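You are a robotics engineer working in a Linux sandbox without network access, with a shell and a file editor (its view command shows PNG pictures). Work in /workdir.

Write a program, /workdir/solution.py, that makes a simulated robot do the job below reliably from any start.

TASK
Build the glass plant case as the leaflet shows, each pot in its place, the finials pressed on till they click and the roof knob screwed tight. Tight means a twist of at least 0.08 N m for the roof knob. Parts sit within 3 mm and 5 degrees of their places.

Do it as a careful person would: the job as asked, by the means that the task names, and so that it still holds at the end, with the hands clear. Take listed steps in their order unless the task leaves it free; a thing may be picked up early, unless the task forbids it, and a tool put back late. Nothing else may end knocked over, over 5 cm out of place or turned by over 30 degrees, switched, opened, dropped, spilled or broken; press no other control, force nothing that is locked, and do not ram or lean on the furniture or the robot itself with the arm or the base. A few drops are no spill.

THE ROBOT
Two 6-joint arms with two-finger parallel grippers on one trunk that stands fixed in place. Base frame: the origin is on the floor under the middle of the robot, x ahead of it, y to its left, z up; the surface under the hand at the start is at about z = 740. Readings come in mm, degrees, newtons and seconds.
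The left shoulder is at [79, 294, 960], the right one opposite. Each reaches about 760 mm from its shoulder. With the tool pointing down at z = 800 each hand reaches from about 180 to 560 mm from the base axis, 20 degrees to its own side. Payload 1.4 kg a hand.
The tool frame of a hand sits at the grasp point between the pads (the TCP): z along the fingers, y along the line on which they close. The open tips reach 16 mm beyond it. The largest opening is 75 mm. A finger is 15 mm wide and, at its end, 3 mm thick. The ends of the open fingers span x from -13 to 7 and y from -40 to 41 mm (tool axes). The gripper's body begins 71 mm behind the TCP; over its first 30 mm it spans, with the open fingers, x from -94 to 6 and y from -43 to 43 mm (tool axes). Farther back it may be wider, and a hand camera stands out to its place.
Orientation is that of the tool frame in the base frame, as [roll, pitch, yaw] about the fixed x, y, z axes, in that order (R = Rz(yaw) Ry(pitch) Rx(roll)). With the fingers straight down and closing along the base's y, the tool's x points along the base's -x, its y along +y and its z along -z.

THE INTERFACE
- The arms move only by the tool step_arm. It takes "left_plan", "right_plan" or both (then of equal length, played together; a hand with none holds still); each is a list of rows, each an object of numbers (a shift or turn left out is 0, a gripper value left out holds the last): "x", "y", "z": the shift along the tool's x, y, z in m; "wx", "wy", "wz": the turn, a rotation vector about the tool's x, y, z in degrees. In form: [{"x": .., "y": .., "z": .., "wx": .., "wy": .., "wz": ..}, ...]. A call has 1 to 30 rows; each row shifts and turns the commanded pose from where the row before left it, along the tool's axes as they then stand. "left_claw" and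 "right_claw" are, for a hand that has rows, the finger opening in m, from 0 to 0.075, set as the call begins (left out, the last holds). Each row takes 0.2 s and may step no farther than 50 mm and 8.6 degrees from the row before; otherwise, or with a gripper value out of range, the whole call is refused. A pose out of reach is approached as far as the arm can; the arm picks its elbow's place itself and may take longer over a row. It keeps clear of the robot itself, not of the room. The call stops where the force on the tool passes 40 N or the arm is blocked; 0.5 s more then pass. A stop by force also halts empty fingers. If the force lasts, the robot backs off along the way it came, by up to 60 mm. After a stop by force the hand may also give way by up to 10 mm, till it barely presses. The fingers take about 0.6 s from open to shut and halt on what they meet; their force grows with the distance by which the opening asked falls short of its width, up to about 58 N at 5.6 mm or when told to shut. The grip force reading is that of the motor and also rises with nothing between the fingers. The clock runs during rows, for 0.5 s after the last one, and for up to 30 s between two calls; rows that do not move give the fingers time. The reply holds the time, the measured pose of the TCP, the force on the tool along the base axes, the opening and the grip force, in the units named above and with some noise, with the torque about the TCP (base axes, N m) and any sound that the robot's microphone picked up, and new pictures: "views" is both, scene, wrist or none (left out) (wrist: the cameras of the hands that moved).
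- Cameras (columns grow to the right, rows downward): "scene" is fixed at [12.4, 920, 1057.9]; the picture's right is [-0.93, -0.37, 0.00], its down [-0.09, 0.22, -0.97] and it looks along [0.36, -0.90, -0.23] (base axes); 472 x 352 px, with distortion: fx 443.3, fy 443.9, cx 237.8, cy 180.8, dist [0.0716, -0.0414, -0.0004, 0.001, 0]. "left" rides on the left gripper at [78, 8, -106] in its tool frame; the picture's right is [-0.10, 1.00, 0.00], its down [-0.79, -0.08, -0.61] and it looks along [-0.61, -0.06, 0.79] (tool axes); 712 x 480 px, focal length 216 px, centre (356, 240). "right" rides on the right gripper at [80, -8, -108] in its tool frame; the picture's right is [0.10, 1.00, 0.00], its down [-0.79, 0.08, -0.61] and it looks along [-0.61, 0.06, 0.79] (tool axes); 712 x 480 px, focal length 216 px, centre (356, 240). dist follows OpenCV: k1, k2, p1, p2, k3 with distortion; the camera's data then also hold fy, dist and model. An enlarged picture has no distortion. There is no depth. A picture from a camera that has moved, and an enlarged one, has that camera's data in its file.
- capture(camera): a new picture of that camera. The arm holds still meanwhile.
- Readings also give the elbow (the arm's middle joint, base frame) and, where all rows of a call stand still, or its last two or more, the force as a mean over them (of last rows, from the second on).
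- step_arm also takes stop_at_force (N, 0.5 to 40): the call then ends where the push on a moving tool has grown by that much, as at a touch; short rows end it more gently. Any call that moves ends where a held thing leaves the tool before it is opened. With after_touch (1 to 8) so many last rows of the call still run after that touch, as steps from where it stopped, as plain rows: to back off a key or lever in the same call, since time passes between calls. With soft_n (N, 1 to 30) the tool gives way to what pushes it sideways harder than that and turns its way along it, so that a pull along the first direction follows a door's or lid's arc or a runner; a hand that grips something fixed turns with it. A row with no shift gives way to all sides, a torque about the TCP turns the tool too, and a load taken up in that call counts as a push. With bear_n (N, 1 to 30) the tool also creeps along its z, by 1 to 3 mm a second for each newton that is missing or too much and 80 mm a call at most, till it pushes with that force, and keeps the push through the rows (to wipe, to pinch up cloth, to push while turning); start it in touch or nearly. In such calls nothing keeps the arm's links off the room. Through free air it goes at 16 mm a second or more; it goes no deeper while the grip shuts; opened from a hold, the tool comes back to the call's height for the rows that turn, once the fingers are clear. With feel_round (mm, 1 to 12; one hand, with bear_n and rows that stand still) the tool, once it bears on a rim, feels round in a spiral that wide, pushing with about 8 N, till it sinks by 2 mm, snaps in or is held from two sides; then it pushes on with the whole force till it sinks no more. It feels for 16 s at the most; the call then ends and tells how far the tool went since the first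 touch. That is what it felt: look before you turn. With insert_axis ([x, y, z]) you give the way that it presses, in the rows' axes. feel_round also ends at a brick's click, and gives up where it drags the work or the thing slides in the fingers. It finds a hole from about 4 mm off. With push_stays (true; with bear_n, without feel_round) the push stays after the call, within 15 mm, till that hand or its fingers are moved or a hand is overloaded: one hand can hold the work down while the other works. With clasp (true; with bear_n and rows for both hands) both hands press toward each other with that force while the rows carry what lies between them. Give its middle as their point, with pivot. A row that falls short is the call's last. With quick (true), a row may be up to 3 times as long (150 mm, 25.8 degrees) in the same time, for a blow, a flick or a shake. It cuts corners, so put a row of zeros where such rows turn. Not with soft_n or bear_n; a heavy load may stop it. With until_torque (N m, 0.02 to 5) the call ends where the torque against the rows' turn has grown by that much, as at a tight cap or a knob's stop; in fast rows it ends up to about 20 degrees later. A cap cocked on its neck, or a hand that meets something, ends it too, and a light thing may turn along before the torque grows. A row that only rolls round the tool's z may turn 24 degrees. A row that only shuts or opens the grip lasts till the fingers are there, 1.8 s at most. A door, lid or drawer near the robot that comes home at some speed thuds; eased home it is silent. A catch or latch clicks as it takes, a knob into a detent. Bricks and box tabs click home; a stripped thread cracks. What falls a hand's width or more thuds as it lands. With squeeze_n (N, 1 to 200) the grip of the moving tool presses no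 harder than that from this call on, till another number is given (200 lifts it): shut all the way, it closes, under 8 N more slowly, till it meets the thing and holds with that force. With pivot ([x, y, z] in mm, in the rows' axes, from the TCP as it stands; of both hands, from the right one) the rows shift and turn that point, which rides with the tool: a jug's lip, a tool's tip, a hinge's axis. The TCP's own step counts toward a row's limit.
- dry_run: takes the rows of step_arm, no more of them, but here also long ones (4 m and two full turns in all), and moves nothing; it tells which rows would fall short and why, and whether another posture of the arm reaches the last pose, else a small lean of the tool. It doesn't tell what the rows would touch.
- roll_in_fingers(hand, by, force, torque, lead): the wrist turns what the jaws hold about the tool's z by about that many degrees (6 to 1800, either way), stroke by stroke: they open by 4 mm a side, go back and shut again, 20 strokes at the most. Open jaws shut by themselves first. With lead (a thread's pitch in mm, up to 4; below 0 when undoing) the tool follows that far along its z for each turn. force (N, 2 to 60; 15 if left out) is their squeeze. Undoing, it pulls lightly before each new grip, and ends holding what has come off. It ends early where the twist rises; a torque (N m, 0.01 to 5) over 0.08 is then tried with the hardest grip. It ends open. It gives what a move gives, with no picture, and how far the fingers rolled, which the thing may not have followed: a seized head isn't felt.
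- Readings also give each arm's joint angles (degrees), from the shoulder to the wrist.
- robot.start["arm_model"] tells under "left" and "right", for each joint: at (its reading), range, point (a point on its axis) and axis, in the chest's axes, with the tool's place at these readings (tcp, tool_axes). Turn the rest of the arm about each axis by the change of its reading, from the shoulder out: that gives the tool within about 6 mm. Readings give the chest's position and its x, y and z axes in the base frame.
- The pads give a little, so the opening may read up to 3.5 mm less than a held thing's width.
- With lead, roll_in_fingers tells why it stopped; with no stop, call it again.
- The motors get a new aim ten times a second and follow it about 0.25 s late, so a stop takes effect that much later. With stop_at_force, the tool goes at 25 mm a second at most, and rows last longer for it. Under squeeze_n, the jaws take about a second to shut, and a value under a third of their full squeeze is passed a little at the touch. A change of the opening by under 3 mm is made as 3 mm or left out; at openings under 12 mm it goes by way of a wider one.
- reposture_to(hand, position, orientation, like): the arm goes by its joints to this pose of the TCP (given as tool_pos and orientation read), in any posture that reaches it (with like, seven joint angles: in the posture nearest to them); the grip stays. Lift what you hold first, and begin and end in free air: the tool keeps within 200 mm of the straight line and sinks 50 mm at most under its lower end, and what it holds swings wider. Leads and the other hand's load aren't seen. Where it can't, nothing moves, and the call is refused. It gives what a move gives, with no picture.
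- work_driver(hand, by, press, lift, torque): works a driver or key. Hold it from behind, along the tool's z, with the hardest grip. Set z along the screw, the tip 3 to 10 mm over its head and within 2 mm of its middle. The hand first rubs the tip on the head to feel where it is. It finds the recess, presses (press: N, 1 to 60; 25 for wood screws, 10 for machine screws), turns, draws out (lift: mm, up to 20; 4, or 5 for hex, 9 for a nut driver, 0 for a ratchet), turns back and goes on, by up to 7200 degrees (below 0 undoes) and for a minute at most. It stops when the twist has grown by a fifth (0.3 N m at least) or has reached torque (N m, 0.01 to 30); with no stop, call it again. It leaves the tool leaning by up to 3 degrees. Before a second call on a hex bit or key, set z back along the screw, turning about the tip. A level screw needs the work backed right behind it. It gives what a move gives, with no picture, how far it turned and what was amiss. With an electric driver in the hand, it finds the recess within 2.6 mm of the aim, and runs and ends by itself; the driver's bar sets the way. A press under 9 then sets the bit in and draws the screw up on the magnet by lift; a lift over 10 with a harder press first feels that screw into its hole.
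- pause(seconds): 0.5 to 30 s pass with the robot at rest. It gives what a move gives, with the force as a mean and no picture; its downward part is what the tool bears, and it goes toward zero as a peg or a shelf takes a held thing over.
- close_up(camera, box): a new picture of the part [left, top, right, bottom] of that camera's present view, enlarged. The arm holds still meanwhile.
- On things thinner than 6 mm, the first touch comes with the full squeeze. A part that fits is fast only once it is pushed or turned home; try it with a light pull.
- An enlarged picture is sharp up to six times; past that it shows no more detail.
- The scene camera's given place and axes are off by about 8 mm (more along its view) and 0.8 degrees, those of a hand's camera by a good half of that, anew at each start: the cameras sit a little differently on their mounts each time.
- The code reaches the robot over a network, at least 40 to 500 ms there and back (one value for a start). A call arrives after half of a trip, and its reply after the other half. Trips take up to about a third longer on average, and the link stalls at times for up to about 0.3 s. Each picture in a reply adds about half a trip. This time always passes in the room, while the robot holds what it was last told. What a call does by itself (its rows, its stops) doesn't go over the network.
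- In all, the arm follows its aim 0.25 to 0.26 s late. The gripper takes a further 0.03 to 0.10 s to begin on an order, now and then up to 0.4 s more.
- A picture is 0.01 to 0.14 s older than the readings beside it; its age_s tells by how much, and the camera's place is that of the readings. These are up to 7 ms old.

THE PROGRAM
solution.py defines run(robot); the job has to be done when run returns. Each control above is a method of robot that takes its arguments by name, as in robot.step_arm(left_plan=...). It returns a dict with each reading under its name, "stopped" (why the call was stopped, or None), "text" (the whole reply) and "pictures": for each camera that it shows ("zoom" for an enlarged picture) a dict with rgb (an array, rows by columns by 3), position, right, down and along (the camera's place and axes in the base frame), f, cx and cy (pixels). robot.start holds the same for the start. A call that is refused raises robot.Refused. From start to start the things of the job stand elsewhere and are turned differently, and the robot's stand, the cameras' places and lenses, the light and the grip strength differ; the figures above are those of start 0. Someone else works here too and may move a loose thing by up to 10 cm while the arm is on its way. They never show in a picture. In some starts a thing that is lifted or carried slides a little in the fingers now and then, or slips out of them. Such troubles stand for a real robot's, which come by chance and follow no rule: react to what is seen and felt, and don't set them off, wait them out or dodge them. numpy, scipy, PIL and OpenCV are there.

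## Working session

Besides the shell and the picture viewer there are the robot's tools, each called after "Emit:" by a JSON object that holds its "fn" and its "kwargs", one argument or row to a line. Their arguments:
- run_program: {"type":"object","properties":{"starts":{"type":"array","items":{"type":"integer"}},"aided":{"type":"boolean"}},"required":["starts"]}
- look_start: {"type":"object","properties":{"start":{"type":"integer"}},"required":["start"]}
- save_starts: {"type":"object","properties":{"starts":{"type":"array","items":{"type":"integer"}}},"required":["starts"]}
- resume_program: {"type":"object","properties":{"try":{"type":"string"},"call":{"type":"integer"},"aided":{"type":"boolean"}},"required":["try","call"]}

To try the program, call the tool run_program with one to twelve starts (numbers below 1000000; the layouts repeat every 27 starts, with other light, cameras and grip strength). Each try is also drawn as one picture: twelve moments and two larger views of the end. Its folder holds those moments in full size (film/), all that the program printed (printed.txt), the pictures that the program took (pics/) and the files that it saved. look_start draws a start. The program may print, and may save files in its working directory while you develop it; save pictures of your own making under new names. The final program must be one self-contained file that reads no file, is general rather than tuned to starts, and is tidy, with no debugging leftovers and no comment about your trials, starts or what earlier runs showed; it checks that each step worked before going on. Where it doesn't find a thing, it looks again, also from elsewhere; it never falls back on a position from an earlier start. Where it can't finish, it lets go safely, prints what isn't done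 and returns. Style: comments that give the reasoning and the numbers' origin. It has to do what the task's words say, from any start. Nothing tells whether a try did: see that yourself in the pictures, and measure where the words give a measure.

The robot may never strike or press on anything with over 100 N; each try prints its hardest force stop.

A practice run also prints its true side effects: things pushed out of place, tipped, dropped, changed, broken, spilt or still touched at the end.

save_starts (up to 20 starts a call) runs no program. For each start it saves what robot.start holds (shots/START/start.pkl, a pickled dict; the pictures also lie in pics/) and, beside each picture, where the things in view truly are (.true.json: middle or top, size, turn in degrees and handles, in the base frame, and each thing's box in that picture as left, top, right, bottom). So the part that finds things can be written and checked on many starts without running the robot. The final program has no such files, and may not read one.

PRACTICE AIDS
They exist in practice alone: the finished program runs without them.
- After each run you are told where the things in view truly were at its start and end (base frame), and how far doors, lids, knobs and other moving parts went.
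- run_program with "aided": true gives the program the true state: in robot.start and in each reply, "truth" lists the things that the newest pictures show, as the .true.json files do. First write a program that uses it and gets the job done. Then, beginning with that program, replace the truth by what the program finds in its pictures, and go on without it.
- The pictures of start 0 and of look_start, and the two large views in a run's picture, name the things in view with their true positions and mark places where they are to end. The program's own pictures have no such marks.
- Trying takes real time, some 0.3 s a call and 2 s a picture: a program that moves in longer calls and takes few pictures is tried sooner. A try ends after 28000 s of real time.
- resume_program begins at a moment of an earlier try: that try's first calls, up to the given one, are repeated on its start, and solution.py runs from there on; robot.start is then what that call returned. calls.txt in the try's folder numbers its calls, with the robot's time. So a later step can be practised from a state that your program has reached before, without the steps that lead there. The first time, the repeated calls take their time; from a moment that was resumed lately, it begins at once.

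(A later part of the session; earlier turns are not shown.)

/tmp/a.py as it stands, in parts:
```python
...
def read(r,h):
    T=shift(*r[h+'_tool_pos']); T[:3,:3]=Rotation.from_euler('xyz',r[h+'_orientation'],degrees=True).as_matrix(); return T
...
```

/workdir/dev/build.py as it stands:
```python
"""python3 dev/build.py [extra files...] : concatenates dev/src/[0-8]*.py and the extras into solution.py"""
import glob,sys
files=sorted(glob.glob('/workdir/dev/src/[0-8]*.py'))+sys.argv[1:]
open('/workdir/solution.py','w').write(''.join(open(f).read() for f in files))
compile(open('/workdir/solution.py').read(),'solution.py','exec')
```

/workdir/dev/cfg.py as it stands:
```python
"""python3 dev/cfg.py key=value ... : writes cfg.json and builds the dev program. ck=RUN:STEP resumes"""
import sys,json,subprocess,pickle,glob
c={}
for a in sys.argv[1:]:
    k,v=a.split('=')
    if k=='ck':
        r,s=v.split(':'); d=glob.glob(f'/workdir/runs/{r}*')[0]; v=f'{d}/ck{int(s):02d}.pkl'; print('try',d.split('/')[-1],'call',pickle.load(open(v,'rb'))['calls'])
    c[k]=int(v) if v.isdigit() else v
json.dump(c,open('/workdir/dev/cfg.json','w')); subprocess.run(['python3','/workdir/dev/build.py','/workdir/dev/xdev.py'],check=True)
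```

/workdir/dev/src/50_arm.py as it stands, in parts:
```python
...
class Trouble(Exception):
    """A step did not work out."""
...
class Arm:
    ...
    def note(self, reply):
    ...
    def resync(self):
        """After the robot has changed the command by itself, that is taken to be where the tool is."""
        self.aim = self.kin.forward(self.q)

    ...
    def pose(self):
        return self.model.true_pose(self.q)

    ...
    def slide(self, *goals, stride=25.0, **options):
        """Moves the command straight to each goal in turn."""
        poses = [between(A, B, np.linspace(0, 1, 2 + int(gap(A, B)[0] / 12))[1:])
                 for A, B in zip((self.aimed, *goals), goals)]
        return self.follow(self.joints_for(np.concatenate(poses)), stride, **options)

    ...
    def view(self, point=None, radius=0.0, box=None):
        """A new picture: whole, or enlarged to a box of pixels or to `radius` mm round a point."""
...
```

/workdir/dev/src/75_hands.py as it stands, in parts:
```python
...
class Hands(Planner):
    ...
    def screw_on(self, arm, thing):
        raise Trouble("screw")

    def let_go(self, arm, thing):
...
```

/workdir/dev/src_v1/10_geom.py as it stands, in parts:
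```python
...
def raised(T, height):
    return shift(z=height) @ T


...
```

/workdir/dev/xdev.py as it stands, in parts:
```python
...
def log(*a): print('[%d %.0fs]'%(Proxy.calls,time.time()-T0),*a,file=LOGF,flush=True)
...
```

```bash
cd /workdir; cut -c1-170 runs/022*/trace.txt | head -90
```

```text
[0 3s] begin 20:26:37
[347 3s] STEP 11 the panes
[347 3s]  leg pane left from [463. 339. 819.] lean 12 to [363.   9. 838.] lean 12 plinth
[348 6s]       mv 19 at [ 222.54 -509.54 1008.64] lag [-2.45  0.4  -1.36] rot 0.1 F [-0.9  0.7 -1.4] w 24.5
[349 7s]       mv 9 at [448.47 308.21 951.55] lag [ 0.48 -2.7   2.97] rot 0.2 F [-2.7 -0.8 -0.3] w 45.4
[350 8s]   look [445. 341. 751.]
[350 8s]     judge pane rack 0.70 [443.07 341.86 740.13] None
[350 9s]     judge pane rack 0.69 [443.49 341.84 740.28] None
[350 9s]     judge pane rack 0.52 [442.66 341.57 740.41] None
[350 9s]     judge pane rack 0.45 [445.42 367.12 740.79] None
[350 9s]     judge pane rack 0.40 [438.31 298.08 740.02] None
[351 12s]       mv 5 at [460.14 327.44 882.65] lag [0.56 0.41 3.02] rot 0.3 F [-0.3  0.6  1. ] w 17.6
[352 13s]    fit#1 pane sh 0.91 n 219 su 2.7 d [ 2.29 -1.82  0.12  0.09 -1.87 -0.28] sd [1.07 0.16 0.76 0.08 0.37 0.05]
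[353 15s]       mv 6 at [459.74 336.99 820.6 ] lag [-1.04 -0.92  1.54] rot 0.1 F [ 0.  -0.1  0.2] w 17.6
[354 16s]       mv 2 at [461.14 337.77 818.19] lag [-0.37 -0.8   0.21] rot 0.2 F [-2.  -0.9  0.7] w 17.6
[355 17s]       mv 1 at [461.04 337.57 818.39] lag [-0.47 -1.    0.41] rot 0.2 F [-0.1  0.2 -0.1] w 2.5
[356 20s]       mv 5 at [460.24 337.96 844.9 ] lag [-1.31 -0.61 -2.06] rot 0.3 F [ 1.1  1.  -2.1] w 2.5
[357 25s]       mv 18 at [359.27   9.1  982.1 ] lag [-3.48  0.09  2.02] rot 0.2 F [-2.   1.2 -0.6] w 2.5
[359 28s]    fit#2 pane(held) sh 0.84 n 230 su 1.5 d [ 1.81  0.13  0.26 -0.01 -0.13  0.19] sd [0.13 0.1  0.79 0.05 0.11 0.08]
[359 28s]    fit#3 pane(held) sh 0.84 n 231 su 0.5 d [ 1.83  0.16  0.2  -0.01 -0.12  0.22] sd [0.17 0.12 1.09 0.06 0.15 0.08]
[359 28s]    fit#4 pane(held) sh 0.84 n 231 su 0.2 d [ 1.83  0.17  0.2  -0.01 -0.12  0.22] sd [0.18 0.12 1.15 0.06 0.16 0.08]
[359 28s]    fit#5 plinth sh 0.86 n 663 su 0.9 d [ 1.48 -0.4  -0.24 -0.04 -0.02  0.16] sd [0.05 0.05 0.21 0.03 0.03 0.03]
[360 30s]       mv 3 at [359.79   8.42 972.04] lag [-2.91 -0.14  0.42] rot 0.2 F [ 0.5 -2.  -1.2] w 2.5
[361 31s]       mv 2 at [362.81   7.97 972.69] lag [-1.93 -0.67  1.36] rot 0.2 F [-3.2  1.7 -2.8] w 2.5
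[362 32s]       mv 2 at [362.41   8.19 971.96] lag [-2.26 -0.86  1.38] rot 0.3 F [-0.5 -0.3 -0.2] w 2.5
[363 34s]       mv 3 at [362.66   9.4  960.55] lag [-2.14  0.22 -1.01] rot 0.2 F [ 2.4 -3.  -0.5] w 2.5
[364 35s]       mv 3 at [363.41   9.31 952.64] lag [-1.42  0.47  0.1 ] rot 0.3 F [ 1.2 -1.9  0. ] w 2.5
[365 38s]       mv 3 at [363.02   8.2  944.39] lag [-1.53 -0.32  0.86] rot 0.3 F [ 0.1  0.  -1.1] w 2.5
[366 40s]       mv 3 at [362.66   8.   935.12] lag [-1.78 -0.65  0.61] rot 0.2 F [-0.2  0.4  0. ] w 2.5
[367 43s]       mv 4 at [362.89   8.6  921.03] lag [-1.57 -0.26 -0.46] rot 0.3 F [-0.1 -0.2 -0.8] w 2.5
[368 48s]       mv 4 at [362.52   8.17 909.08] lag [-1.89 -0.67  0.6 ] rot 0.2 F [ 0.3 -0.8 -0.7] w 2.5
[369 52s]       mv 4 at [363.06   8.15 895.41] lag [-1.43 -0.83 -0.05] rot 0.2 F [-4.7  3.4 -3.7] w 2.5
[370 56s]       mv 4 at [363.71   8.71 882.64] lag [-0.64 -0.42  0.2 ] rot 0.4 F [-1.2  0.2  0.1] w 2.5
[371 60s]       mv 4 at [362.84   8.34 870.45] lag [-1.13 -0.72  1.03] rot 0.2 F [-2.4  1.3 -0.4] w 2.5
[372 64s]       mv 4 at [363.4    8.9  858.07] lag [-0.52 -0.24  1.66] rot 0.4 F [-0.1  0.2 -0.2] w 2.5
[373 69s]       mv 4 at [362.44   8.54 845.35] lag [-1.22 -0.45  1.96] rot 0.3 F [-0.1  0.4  0. ] w 2.5
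[374 72s]       mv 4 at [362.41   8.87 836.28] lag [-1.36 -0.12  5.91] rot 0.3 F [ 2.  -1.9 10.7] w 2.5
[375 75s]       mv 3 at [361.9    8.47 835.34] lag [-2.   -0.39  9.  ] rot 0.4 F [-1.9  1.9 16.1] w 2.5
[375 75s]   lowered h -1.3 lag 9.0 F [-1.9  1.9 16.1]
[376 78s]       mv 3 at [361.38   7.43 837.06] lag [-0.54 -1.02  2.73] rot 0.2 F [-2.   1.9  2.9] w 2.5
[377 81s]       mv 9 at [348.3    5.34 897.75] lag [-0.5  -2.58 -0.  ] rot 0.3 F [ 0.   0.  -0.8] w 13.7
[378 82s]    fit#6 pane sh 0.98 n 123 su 1.4 d [-0.01 -1.65  0.16 -0.02 -0.03 -0.42] sd [1.27 0.14 0.9  0.09 0.61 0.1 ]
[378 82s] STEP 12 the panes
[378 82s]  leg pane left from [497. 336. 819.] lean 12 to [365. 119. 838.] lean 12 plinth
[379 86s]       mv 12 at [430.61 316.06 949.04] lag [-0.29  1.81  0.45] rot 0.1 F [-2.3 -0.9 -1.6] w 13.7
[380 87s]   look [443. 342. 751.]
[380 87s]     judge pane rack 0.46 [445.47 340.75 739.45] None
[380 88s]     judge pane rack 0.49 [445.51 340.76 739.44] None
[380 88s]     judge pane rack 0.43 [441.36 320.33 739.53] None
[380 88s]     judge pane rack 0.31 [445.82 340.66 739.43] None
[380 88s]     judge pane rack 0.31 [448.05 361.35 739.32] None
[381 90s]       mv 5 at [497.63 321.25 881.99] lag [ 0.2  -0.86  2.37] rot 0.3 F [-3.3 -0.4 -1.4] w 17.6
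[382 91s]    fit#7 pane sh 0.89 n 216 su 3.2 d [ 0.98 -1.62  0.65 -0.12 -2.19 -0.15] sd [1.14 0.15 0.8  0.09 0.39 0.04]
[383 93s]       mv 6 at [495.09 330.97 819.88] lag [-1.87 -2.51  0.31] rot 0.2 F [ 0.1 -0.3  1.2] w 17.6
[384 94s]       mv 2 at [496.4  332.98 819.08] lag [-1.88 -2.25 -0.27] rot 0.4 F [ 0.1 -1.   1.6] w 17.6
[385 96s]       mv 1 at [496.5  332.87 819.1 ] lag [-1.78 -2.36 -0.25] rot 0.2 F [ 0.1 -0.8  0.5] w 2.5
[386 99s]       mv 5 at [495.82 334.08 846.48] lag [-2.49 -1.16 -1.84] rot 0.5 F [-0.3  0.2 -2.2] w 2.5
[387 107s]       mv 18 at [361.19 118.17 980.69] lag [-3.   -0.84  0.18] rot 0.1 F [-0.3  0.6 -1.3] w 2.5
[389 111s]    fit#8 pane(held) sh 0.85 n 228 su 1.9 d [ 2.73 -0.01  0.29 -0.06 -0.44  0.09] sd [0.14 0.11 0.81 0.05 0.12 0.08]
[389 111s]    fit#9 plinth sh 0.84 n 697 su 0.9 d [ 0.66 -1.05 -0.1  -0.01  0.04  0.13] sd [0.04 0.06 0.15 0.03 0.02 0.02]
[390 114s]       mv 3 at [359.3  117.02 973.36] lag [-3.31 -0.9   1.23] rot 0.2 F [ 0.3  0.  -0.7] w 2.5
[391 116s]       mv 2 at [362.1  117.02 971.77] lag [-2.84 -1.52  0.5 ] rot 0.3 F [-1.4  0.5 -1.9] w 2.5
[392 118s]       mv 2 at [362.82 117.86 972.37] lag [-2.49 -1.31  0.85] rot 0.3 F [ 1.1 -1.8 -0.5] w 2.5
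[393 120s]       mv 3 at [363.17 119.82 962.48] lag [-2.07  0.64 -0.03] rot 0.4 F [ 1.4 -0.7 -0.5] w 2.5
[394 121s]       mv 3 at [362.77 118.77 953.31] lag [-2.27  0.36 -0.19] rot 0.3 F [ 0.1 -0.2 -0.6] w 2.5
[395 123s]       mv 3 at [363.4  118.86 944.42] lag [-1.59  0.79 -0.07] rot 0.3 F [ 0.7 -0.3  0.3] w 2.5
[396 124s]       mv 3 at [363.12 118.01 935.93] lag [-1.57  0.33  0.45] rot 0.2 F [-0.8 -0.5  0.3] w 2.5
[397 125s]       mv 4 at [362.31 117.73 922.26] lag [-2.2   0.09 -0.21] rot 0.2 F [0.6 1.1 0.3] w 2.5
[398 127s]       mv 4 at [362.6  117.74 908.61] lag [-2.04  0.04 -0.86] rot 0.2 F [-3.   0.9 -0.7] w 2.5
[399 129s]       mv 4 at [362.22 117.85 897.02] lag [-2.44  0.09  0.57] rot 0.3 F [-0.5  0.1  0.1] w 2.5
[400 131s]       mv 4 at [362.02 117.14 884.87] lag [-2.81 -0.64  1.43] rot 0.4 F [ 0.4 -0.2  0.5] w 2.5
[401 135s]       mv 4 at [362.75 118.28 871.13] lag [-2.34  0.19  0.7 ] rot 0.5 F [-0.2  0.1 -0.2] w 2.5
[402 138s]       mv 4 at [362.76 118.07 858.37] lag [-2.29  0.14  0.96] rot 0.3 F [ 0.4 -0.6 -1. ] w 2.5
[403 140s]       mv 4 at [362.69 118.49 845.88] lag [-2.32  0.63  1.48] rot 0.2 F [-0.7 -1.   0. ] w 2.5
[404 142s]       mv 4 at [362.13 117.85 837.11] lag [-2.86  0.23  5.72] rot 0.2 F [ 2.3 -1.  15.2] w 2.5
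[405 146s]       mv 3 at [361.72 117.97 836.14] lag [-3.47  0.32  8.77] rot 0.2 F [ 1.2  1.  23.8] w 2.5
[405 146s]   lowered h -1.0 lag 8.8 F [ 1.2  1.  23.8]
[406 150s]       mv 3 at [360.92 117.13 837.58] lag [-0.83 -0.83  2.45] rot 0.2 F [2.5 1.5 8.5] w 2.5
[407 154s]       mv 9 at [345.7  117.4  898.89] lag [-2.35  0.04  0.67] rot 0.2 F [ 2.4 -0.6 -0.5] w 13.7
[408 155s]    fit#10 pane sh 0.98 n 132 su 0.5 d [ 0.05 -0.41  0.33 -0.   -0.   -0.11] sd [1.27 0.15 0.9  0.09 0.61 0.1 ]
[408 155s] STEP 13 the panes
[408 155s]  leg pane left from [391. 346. 819.] lean 24 to [444.  63. 838.] lean 24 plinth
[409 157s]       mv 14 at [396.13 303.38 941.57] lag [-1.29 -2.06 -0.31] rot 0.2 F [ 2.  -0.5  1.3] w 13.7
[410 158s]   look [445. 341. 751.]
[410 158s]     judge pane rack 0.54 [446.93 342.08 739.36] None
[410 159s]     judge pane rack 0.47 [446.34 341.91 739.97] None
[410 159s]     judge pane rack 0.37 [374.36 349.34 738.08] None
[410 159s]     judge pane rack 0.35 [424.92 311.54 740.97] None
[411 163s]       mv 6 at [388.59 321.19 878.1 ] lag [-1.94 -1.3   2.48] rot 0.2 F [-3.7  0.6 -0.2] w 17.6
[412 164s]    fit#11 pane sh 0.93 n 186 su 3.5 d [-1.85 -1.77  0.45  0.37 -2.02 -0.51] sd [1.45 0.13 0.74 0.08 0.3  0.06]
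```

```bash
cd /workdir; python3 - <<'E'
def sub(f,a,b,n=1):
    s=open(f).read(); assert s.count(a)>=1,(f,a); open(f,'w').write(s.replace(a,b,n))
sub('dev/src/75_hands.py','''        raise Trouble("screw")
''','''        arm.slide(raised(arm.pose, -2.5))
        arm.held_width = 0.0
        for by in (360, 1080, 1800, 1800):
            arm.note(arm.robot.roll_in_fingers(hand=arm.hand, by=by, force=20, torque=0.12, lead=1.0))
            arm.resync()
            log('rolled', by, arm.pose[:3, 3], arm.width, arm.force, arm.reply['clock'])
            arm.view(thing.middle, 40)
            if arm.reply['stopped']:
                break
''')
E
python3 dev/cfg.py ck=016:11 moves=1 keep=1
```

```text
try 016_start0 call 347
```

Emit:
{"fn": "resume_program", "kwargs": {
  "try": "016_start0",
  "call": 347
}}

```text
start 0: the program ran to its end; ended at 1193 s after 290 calls; force stops 0; side effects: case finial0 is still touched; picture: runs/023_start0/film.png
truly, at the start (base frame, mm): case plinth middle [496.0, 80.0, 752.0], turned 24.0 degrees; pot grid middle [286.0, 249.0, 758.0], turned -98.0 degrees; orange thumb pot middle [206.0, 394.0, 773.0], turned 180.0 degrees; blue thumb pot middle [338.0, 504.0, 773.0], turned 42.0 degrees; yellow thumb pot middle [442.0, 477.0, 773.0], turned -97.0 degrees; white thumb pot middle [279.0, 395.0, 773.0], turned 50.0 degrees; corner post middle [348.0, -360.0, 819.0], turned -93.0 degrees; corner post middle [394.0, -363.0, 819.0], turned -93.0 degrees; corner post middle [440.0, -365.0, 819.0], turned -93.0 degrees; corner post middle [485.0, -368.0, 819.0], turned -93.0 degrees; short pane middle [379.0, 348.0, 799.0], turned -95.0 degrees; short pane middle [415.0, 345.0, 799.0], turned -95.0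 degrees; long pane middle [451.0, 342.0, 799.0], turned -95.0 degrees; long pane middle [486.0, 338.0, 799.0], turned -95.0 degrees; top frame middle [348.0, -180.0, 745.0], turned -87.0 degrees; glazed roof middle [576.0, -248.0, 775.0], turned 85.0 degrees
truly, at the end (base frame, mm): case plinth middle [357.0, 67.0, 752.0], turned 0.0 degrees; pot grid middle [356.0, 66.0, 764.0], turned -180.0 degrees; orange thumb pot middle [319.0, 87.0, 779.0], turned 44.0 degrees; blue thumb pot middle [393.0, 88.0, 779.0], turned 119.0 degrees; yellow thumb pot middle [321.0, 44.0, 779.0], turned 27.0 degrees; white thumb pot middle [393.0, 43.0, 779.0], turned -81.0 degrees; corner post middle [438.0, 125.0, 821.0], turned 0.0 degrees; corner post middle [438.0, 14.0, 821.0], turned -90.0 degrees; corner post middle [278.0, 124.0, 821.0], turned 0.0 degrees; corner post middle [278.0, 14.0, 821.0], turned 0.0 degrees; short pane middle [438.0, 68.0, 820.0], turned 90.0 degrees; short pane middle [278.0, 68.0, 819.0], turned 90.0 degrees; long pane middle [358.0, 14.0, 819.0], turned -180.0 degrees; long pane middle [358.0, 124.0, 818.0], turned -180.0 degrees; top frame middle [360.0, 72.0, 880.0], turned 0.0 degrees; glazed roof middle [576.0, -248.0, 775.0], turned 85.0 degrees
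step 16 the finials call 637 Traceback (most recent call last):
  File "solution.py", line 2223, in run
    step()
    ~~~~^^
  File "solution.py", line 2122, in fit_next
    self.carry(thing, self.hardest(thing.kind, seats))
    ~~~~~~~~~~^^^^^^^^^^^^^^^^^^^^^^^^^^^^^^^^^^^^^^^^
  File "solution.py", line 2034, in carry
    self.set_down(thing, self.leg)
    ~~~~~~~~~~~~~^^^^^^^^^^^^^^^^^
  File "solution.py", line 1978, in set_down
    self.press_on(arm, thing)
    ~~~~~~~~~~~~~^^^^^^^^^^^^
  File "solution.py", line 1938, in press_on
    raise Trouble("the %s did not click" % thing.name)
<run_path>.Trouble: the finial did not click
```

```bash
cd /workdir; sed -n '/STEP 15/,$p' runs/023*/trace.txt | grep -v ' mv ' | cut -c1-200 | head -120
```

```text
[475 351s] STEP 15 the frame
[475 351s]  leg frame right from [ 344. -102.  758.] lean 15 to [284.  62. 892.] lean 15 plinth
[478 360s]   look [ 351. -181.  745.]
[478 361s]     judge frame 0.89 [ 354.01 -183.56  741.27] None
[480 364s]    fit#26 frame sh 0.97 n 326 su 0.7 d [-0.55 -0.36  0.61 -0.19 -0.06  0.16] sd [0.08 0.09 0.14 0.09 0.11 0.06]
[488 380s]    fit#27 frame(held) sh 0.88 n 392 su 0.9 d [ 0.03  0.3   0.01 -0.32  0.03 -0.32] sd [0.04 0.06 0.07 0.05 0.03 0.03]
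[488 380s]    fit#28 post sh 0.92 n 469 su 1.5 d [ 0.04 -0.58  0.54  0.02  0.33  0.39] sd [0.12 0.08 0.16 0.05 0.04 0.02]
[498 400s]   lowered h -0.7 lag 1.8 F [2.6 3.  7.5]
[501 406s]    fit#29 frame sh 0.96 n 290 su 1.0 d [ 0.29 -0.89  0.15  0.31  0.1  -0.08] sd [0.09 0.11 0.16 0.11 0.12 0.07]
[501 406s] STEP 16 the finials
[501 407s]  leg finial right from [ 249. -218.  757.] lean 0 to [ 358. -210.  757.] lean 0 table
[503 412s]   look [ 243. -216.  747.]
[503 412s]     judge finial 0.82 [ 258.12 -220.49  749.28] [0.53 0.36 0.12]
[505 416s]    fit#30 finial sh 0.76 n 74 su 1.4 d [-0.73 -0.67  1.98 -0.15  0.01 -0.57] sd [0.34 0.14 0.14 0.27 0.34 0.35]
[505 416s]    fit#31 finial sh 0.79 n 78 su 0.8 d [-0.83 -0.57  2.12  0.05  0.62 -0.79] sd [0.35 0.14 0.17 0.39 0.88 1.05]
[505 416s]    fit#32 finial sh 0.76 n 78 su 0.9 d [-1.14 -0.14  2.69  0.49  1.98 -0.66] sd [0.34 0.13 0.18 0.49 1.17 2.45]
[510 426s]    fit#33 finial(held) sh 0.17 n 13 su 2.4 d [-0.6  -1.53 -2.06 -0.16 -0.   -0.04] sd [0.64 0.3  0.36 0.48 0.95 1.13]
[510 426s]    fit#34 finial(held) sh 0.26 n 23 su 3.5 d [-4.85 -2.66 -0.42  3.39 -0.71 -3.84] sd [0.64 0.28 0.25 0.71 1.68 2.79]
[510 426s]    fit#35 finial(held) sh 0.59 n 50 su 4.4 d [  0.61  -3.03   0.05   3.32  -1.53 -18.42] sd [0.33 0.11 0.25 0.51 1.52 5.57]
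[513 433s]   lowered h 0.8 lag 6.7 F [ 0.3  2.7 25.7]
[515 437s]  leg finial right from [ 359. -216.  758.] lean 30 to [442. 108. 898.] lean 60 plinth
[517 441s]   look [ 359. -216.  747.]
[517 441s]     judge finial 0.79 [ 359.22 -199.34  748.68] [0.5  0.37 0.13]
[519 443s]    fit#36 finial sh 0.72 n 61 su 3.0 d [-0.77 -0.03  4.22 -0.02  0.01  0.97] sd [0.49 0.08 0.05 0.26 0.34 0.34]
[519 443s]    fit#37 finial sh 0.72 n 61 su 1.2 d [-0.9  -0.04  5.2   0.28  0.05  1.17] sd [0.62 0.08 0.05 0.24 0.87 1.03]
[519 443s]    fit#38 finial sh 0.74 n 63 su 1.1 d [-0.95 -0.03  6.22  2.11  0.33  1.28] sd [0.84 0.08 0.07 0.25 1.28 2.41]
[526 460s]    fit#39 finial(held) sh 0.58 n 58 su 1.6 d [-0.09  0.71 -0.06 -0.99 -0.2   0.14] sd [0.92 0.18 0.11 0.41 1.09 0.58]
[526 460s]    fit#40 finial(held) sh 0.56 n 56 su 0.9 d [-0.09 -0.08 -0.19 -2.33 -0.54  0.06] sd [1.98 0.27 0.23 0.6  2.63 1.74]
[526 461s]    fit#41 finial(held) sh 0.50 n 53 su 0.3 d [ 0.06  0.56 -0.18 -0.47 -1.04  0.29] sd [1.21 0.25 0.17 0.65 2.77 4.06]
[526 461s]    fit#42 frame sh 0.80 n 209 su 1.7 d [ 1.7  -0.96  0.64  0.32  0.16  0.41] sd [0.08 0.08 0.08 0.04 0.06 0.08]
[526 461s]    fit#43 frame sh 0.78 n 205 su 0.7 d [ 1.62 -2.11  0.84  0.32  0.23  0.55] sd [0.07 0.1  0.09 0.05 0.06 0.08]
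[526 461s]    fit#44 frame sh 0.76 n 201 su 0.3 d [ 1.75 -1.71  0.62  0.45  0.17  0.59] sd [0.08 0.09 0.08 0.05 0.05 0.08]
[532 479s]   lowered h 0.6 lag 4.9 F [-2.3 -3.1  4.1]
[539 509s]   TROUBLE the finial did not click
[542 534s]   look [364.  64. 752.]
[542 534s]     judge plinth 0.77 [366.2   63.85 741.81] None
[542 535s]  leg finial right from [372. -13. 944.] lean 30 to [447. 107. 898.] lean 60 plinth
[545 546s]    fit#45 finial(held) sh 0.59 n 54 su 0.7 d [ 0.17  0.29  0.03  0.73 -0.22 -0.04] sd [0.49 0.17 0.12 0.43 1.1  0.58]
[545 546s]    fit#46 finial(held) sh 0.47 n 54 su 0.9 d [ 0.49 -2.84 -0.34 -1.61 -0.71 -0.12] sd [1.19 0.19 0.22 0.47 1.9  1.74]
[545 546s]    fit#47 finial(held) sh 0.46 n 62 su 1.2 d [ 1.09 -8.8  -0.93 -7.9  -1.85 -0.25] sd [0.63 0.09 0.18 0.32 1.37 4.05]
[545 546s]    fit#48 frame sh 0.85 n 195 su 1.9 d [-2.41 -0.1   0.68  0.48  0.09  0.54] sd [0.05 0.28 0.1  0.05 0.05 0.06]
[552 567s]   lowered h 0.5 lag 2.9 F [ 0.3 -0.2  3.4]
[559 596s]   TROUBLE the finial did not click
[562 617s]   look [366.  64. 752.]
[562 618s]     judge plinth 0.78 [366.15  63.83 741.55] None
[562 618s]  leg finial right from [375. -12. 944.] lean 29 to [447. 107. 898.] lean 60 plinth
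[565 631s]    fit#49 finial(held) sh 0.59 n 59 su 1.1 d [ 0.06 -0.9  -0.42  0.59 -0.26 -0.01] sd [0.95 0.18 0.11 0.42 1.13 0.58]
[565 631s]    fit#50 finial(held) sh 0.60 n 64 su 0.9 d [ 0.31 -2.94 -0.52 -1.47 -0.54 -0.06] sd [0.52 0.16 0.14 0.49 1.51 1.74]
[565 631s]    fit#51 finial(held) sh 0.59 n 60 su 0.5 d [ 0.57 -3.2  -0.42 -2.3  -1.05 -0.08] sd [0.51 0.15 0.15 0.45 1.62 4.05]
[565 631s]    fit#52 frame sh 0.80 n 194 su 1.8 d [-1.79  0.76  0.67  0.41  0.21  0.77] sd [0.04 0.21 0.09 0.05 0.05 0.05]
[565 631s]    fit#53 frame sh 0.79 n 193 su 0.7 d [-1.8   0.91  0.6   0.46  0.21  0.8 ] sd [0.04 0.21 0.09 0.05 0.05 0.05]
[565 631s]    fit#54 frame sh 0.83 n 201 su 0.3 d [-1.8   0.2   0.66  0.48  0.18  0.62] sd [0.03 0.27 0.09 0.04 0.05 0.05]
[574 658s]   lowered h 0.8 lag 3.2 F [1.4 0.5 3.8]
[581 685s]   TROUBLE the finial did not click
[584 706s]   look [366.  64. 752.]
[584 706s]     judge plinth 0.78 [365.91  63.94 741.86] None
[584 706s]  leg finial right from [375. -13. 947.] lean 28 to [444. 108. 898.] lean 60 plinth
[587 718s]    fit#55 finial(held) sh 0.53 n 52 su 1.5 d [ 0.14  0.94  0.16 -1.31  0.26  0.08] sd [0.96 0.19 0.12 0.43 1.2  0.58]
[587 718s]    fit#56 finial(held) sh 0.49 n 49 su 0.8 d [-0.01  0.62  0.14 -2.68  0.68  0.03] sd [2.32 0.31 0.28 0.64 2.92 1.74]
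[587 718s]    fit#57 finial(held) sh 0.48 n 48 su 0.5 d [-0.45 -1.55 -0.08 -5.26  1.17 -0.42] sd [3.24 0.41 0.48 0.74 3.67 3.97]
[587 718s]    fit#58 frame sh 0.88 n 246 su 1.6 d [-1.04  0.66  0.62  0.21  0.11  1.1 ] sd [0.07 0.09 0.09 0.05 0.05 0.06]
[592 736s]   lowered h 0.5 lag 4.8 F [ 0.4 -2.2  5.1]
[599 764s]   TROUBLE the finial did not click
[602 781s]   look [366.  64. 752.]
[602 781s]     judge plinth 0.75 [365.75  63.69 741.82] None
[602 781s]  leg finial right from [375. -14. 945.] lean 30 to [446. 107. 898.] lean 60 plinth
[605 792s]    fit#59 finial(held) sh 0.64 n 60 su 0.8 d [ 0.26 -0.56  0.13 -0.25 -0.08 -0.09] sd [0.43 0.16 0.12 0.4  1.05 0.58]
[605 792s]    fit#60 finial(held) sh 0.50 n 55 su 1.5 d [ 0.48 -4.21 -0.42  1.37  0.73 -0.32] sd [1.67 0.18 0.19 0.37 2.09 1.73]
[605 793s]    fit#61 finial(held) sh 0.44 n 54 su 1.3 d [ 0.61 -6.93 -1.42  6.79  1.09 -0.53] sd [1.73 0.2  0.08 0.43 2.88 4.05]
[605 793s]    fit#62 frame sh 0.78 n 183 su 1.7 d [-1.15  1.2   0.76  0.48  0.18  0.56] sd [0.03 0.22 0.09 0.05 0.05 0.06]
[605 793s]    fit#63 frame sh 0.73 n 170 su 0.9 d [-1.16 -1.94  0.84  0.8   0.18  0.62] sd [0.03 0.51 0.09 0.09 0.05 0.06]
[605 793s]    fit#64 frame sh 0.73 n 187 su 0.6 d [-2.29  5.31 -0.5   1.08 -0.01 -0.36] sd [0.09 0.36 0.13 0.07 0.05 0.06]
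[612 814s]   lowered h 0.4 lag 4.4 F [ 0.8 -0.8  4.3]
[619 839s]   TROUBLE the finial did not click
[622 852s]   look [366.  64. 752.]
[622 853s]     judge plinth 0.77 [366.09  63.97 741.59] None
[622 853s]  leg finial right from [375. -12. 948.] lean 30 to [444. 108. 898.] lean 60 plinth
[625 863s]    fit#65 finial(held) sh 0.65 n 61 su 0.7 d [ 0.01  0.72 -0.07  0.29 -0.04  0.06] sd [0.45 0.17 0.12 0.42 1.06 0.58]
[625 863s]    fit#66 finial(held) sh 0.66 n 61 su 0.3 d [ 0.01  0.98 -0.07  0.34 -0.01  0.09] sd [0.5  0.2  0.17 0.56 1.6  1.74]
[625 863s]    fit#67 finial(held) sh 0.64 n 64 su 0.4 d [0.11 2.5  0.11 2.28 0.14 0.12] sd [1.77 0.24 0.17 0.54 2.13 4.06]
[625 863s]    fit#68 frame sh 0.85 n 204 su 1.5 d [-1.7   0.23  0.64  0.23  0.11  0.85] sd [0.09 0.16 0.12 0.07 0.06 0.08]
[633 884s]   lowered h 0.5 lag 11.0 F [-1.5 -1.2  5.1]
[637 895s]   TROUBLE the finial did not click
```

```bash
cd /workdir; ls; ls dev dev/src; wc -l dev/src/*; ls runs | tail -5
```

```text
dev
pics
runs
shots
solution.py
start0
dev:
base.py
build.py
cal.pkl
cfg.json
cfg.py
e1.py
e2.py
err3.pkl
exp1.py
exp2.py
exp3.py
fit0.py
layouts.py
lib.py
m_cal.py
m_cal2.py
m_finger.py
m_parts.py
m_plat.py
m_plinth.py
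m_small.py
meas.py
mont.py
ortho.py
parts0.py
showlog.py
src
src_v1
t_a.py
t_cal.py
t_cal2.py
t_det.py
t_det2.py
t_first.py
t_fit.py
t_fit2.py
t_kin.py
t_route.py
t_self.py
t_site.py
t_sur.py
x1.py
x2.py
x3.py
x_err.py
xcommon.py
xdev.py

dev/src:
00_head.py
10_geom.py
20_kin.py
30_parts.py
35_kinds.py
40_vision.py
42_search.py
45_calib.py
50_arm.py
60_bench.py
65_survey.py
70_plan.py
75_hands.py
80_job.py
    11 dev/src/00_head.py
   239 dev/src/10_geom.py
   128 dev/src/20_kin.py
   181 dev/src/30_parts.py
    79 dev/src/35_kinds.py
   211 dev/src/40_vision.py
   111 dev/src/42_search.py
    49 dev/src/45_calib.py
   138 dev/src/50_arm.py
   168 dev/src/60_bench.py
   233 dev/src/65_survey.py
   231 dev/src/70_plan.py
   205 dev/src/75_hands.py
   159 dev/src/80_job.py
  2143 total
019_start0
020_start0
021_start0
022_start0
023_start0
```

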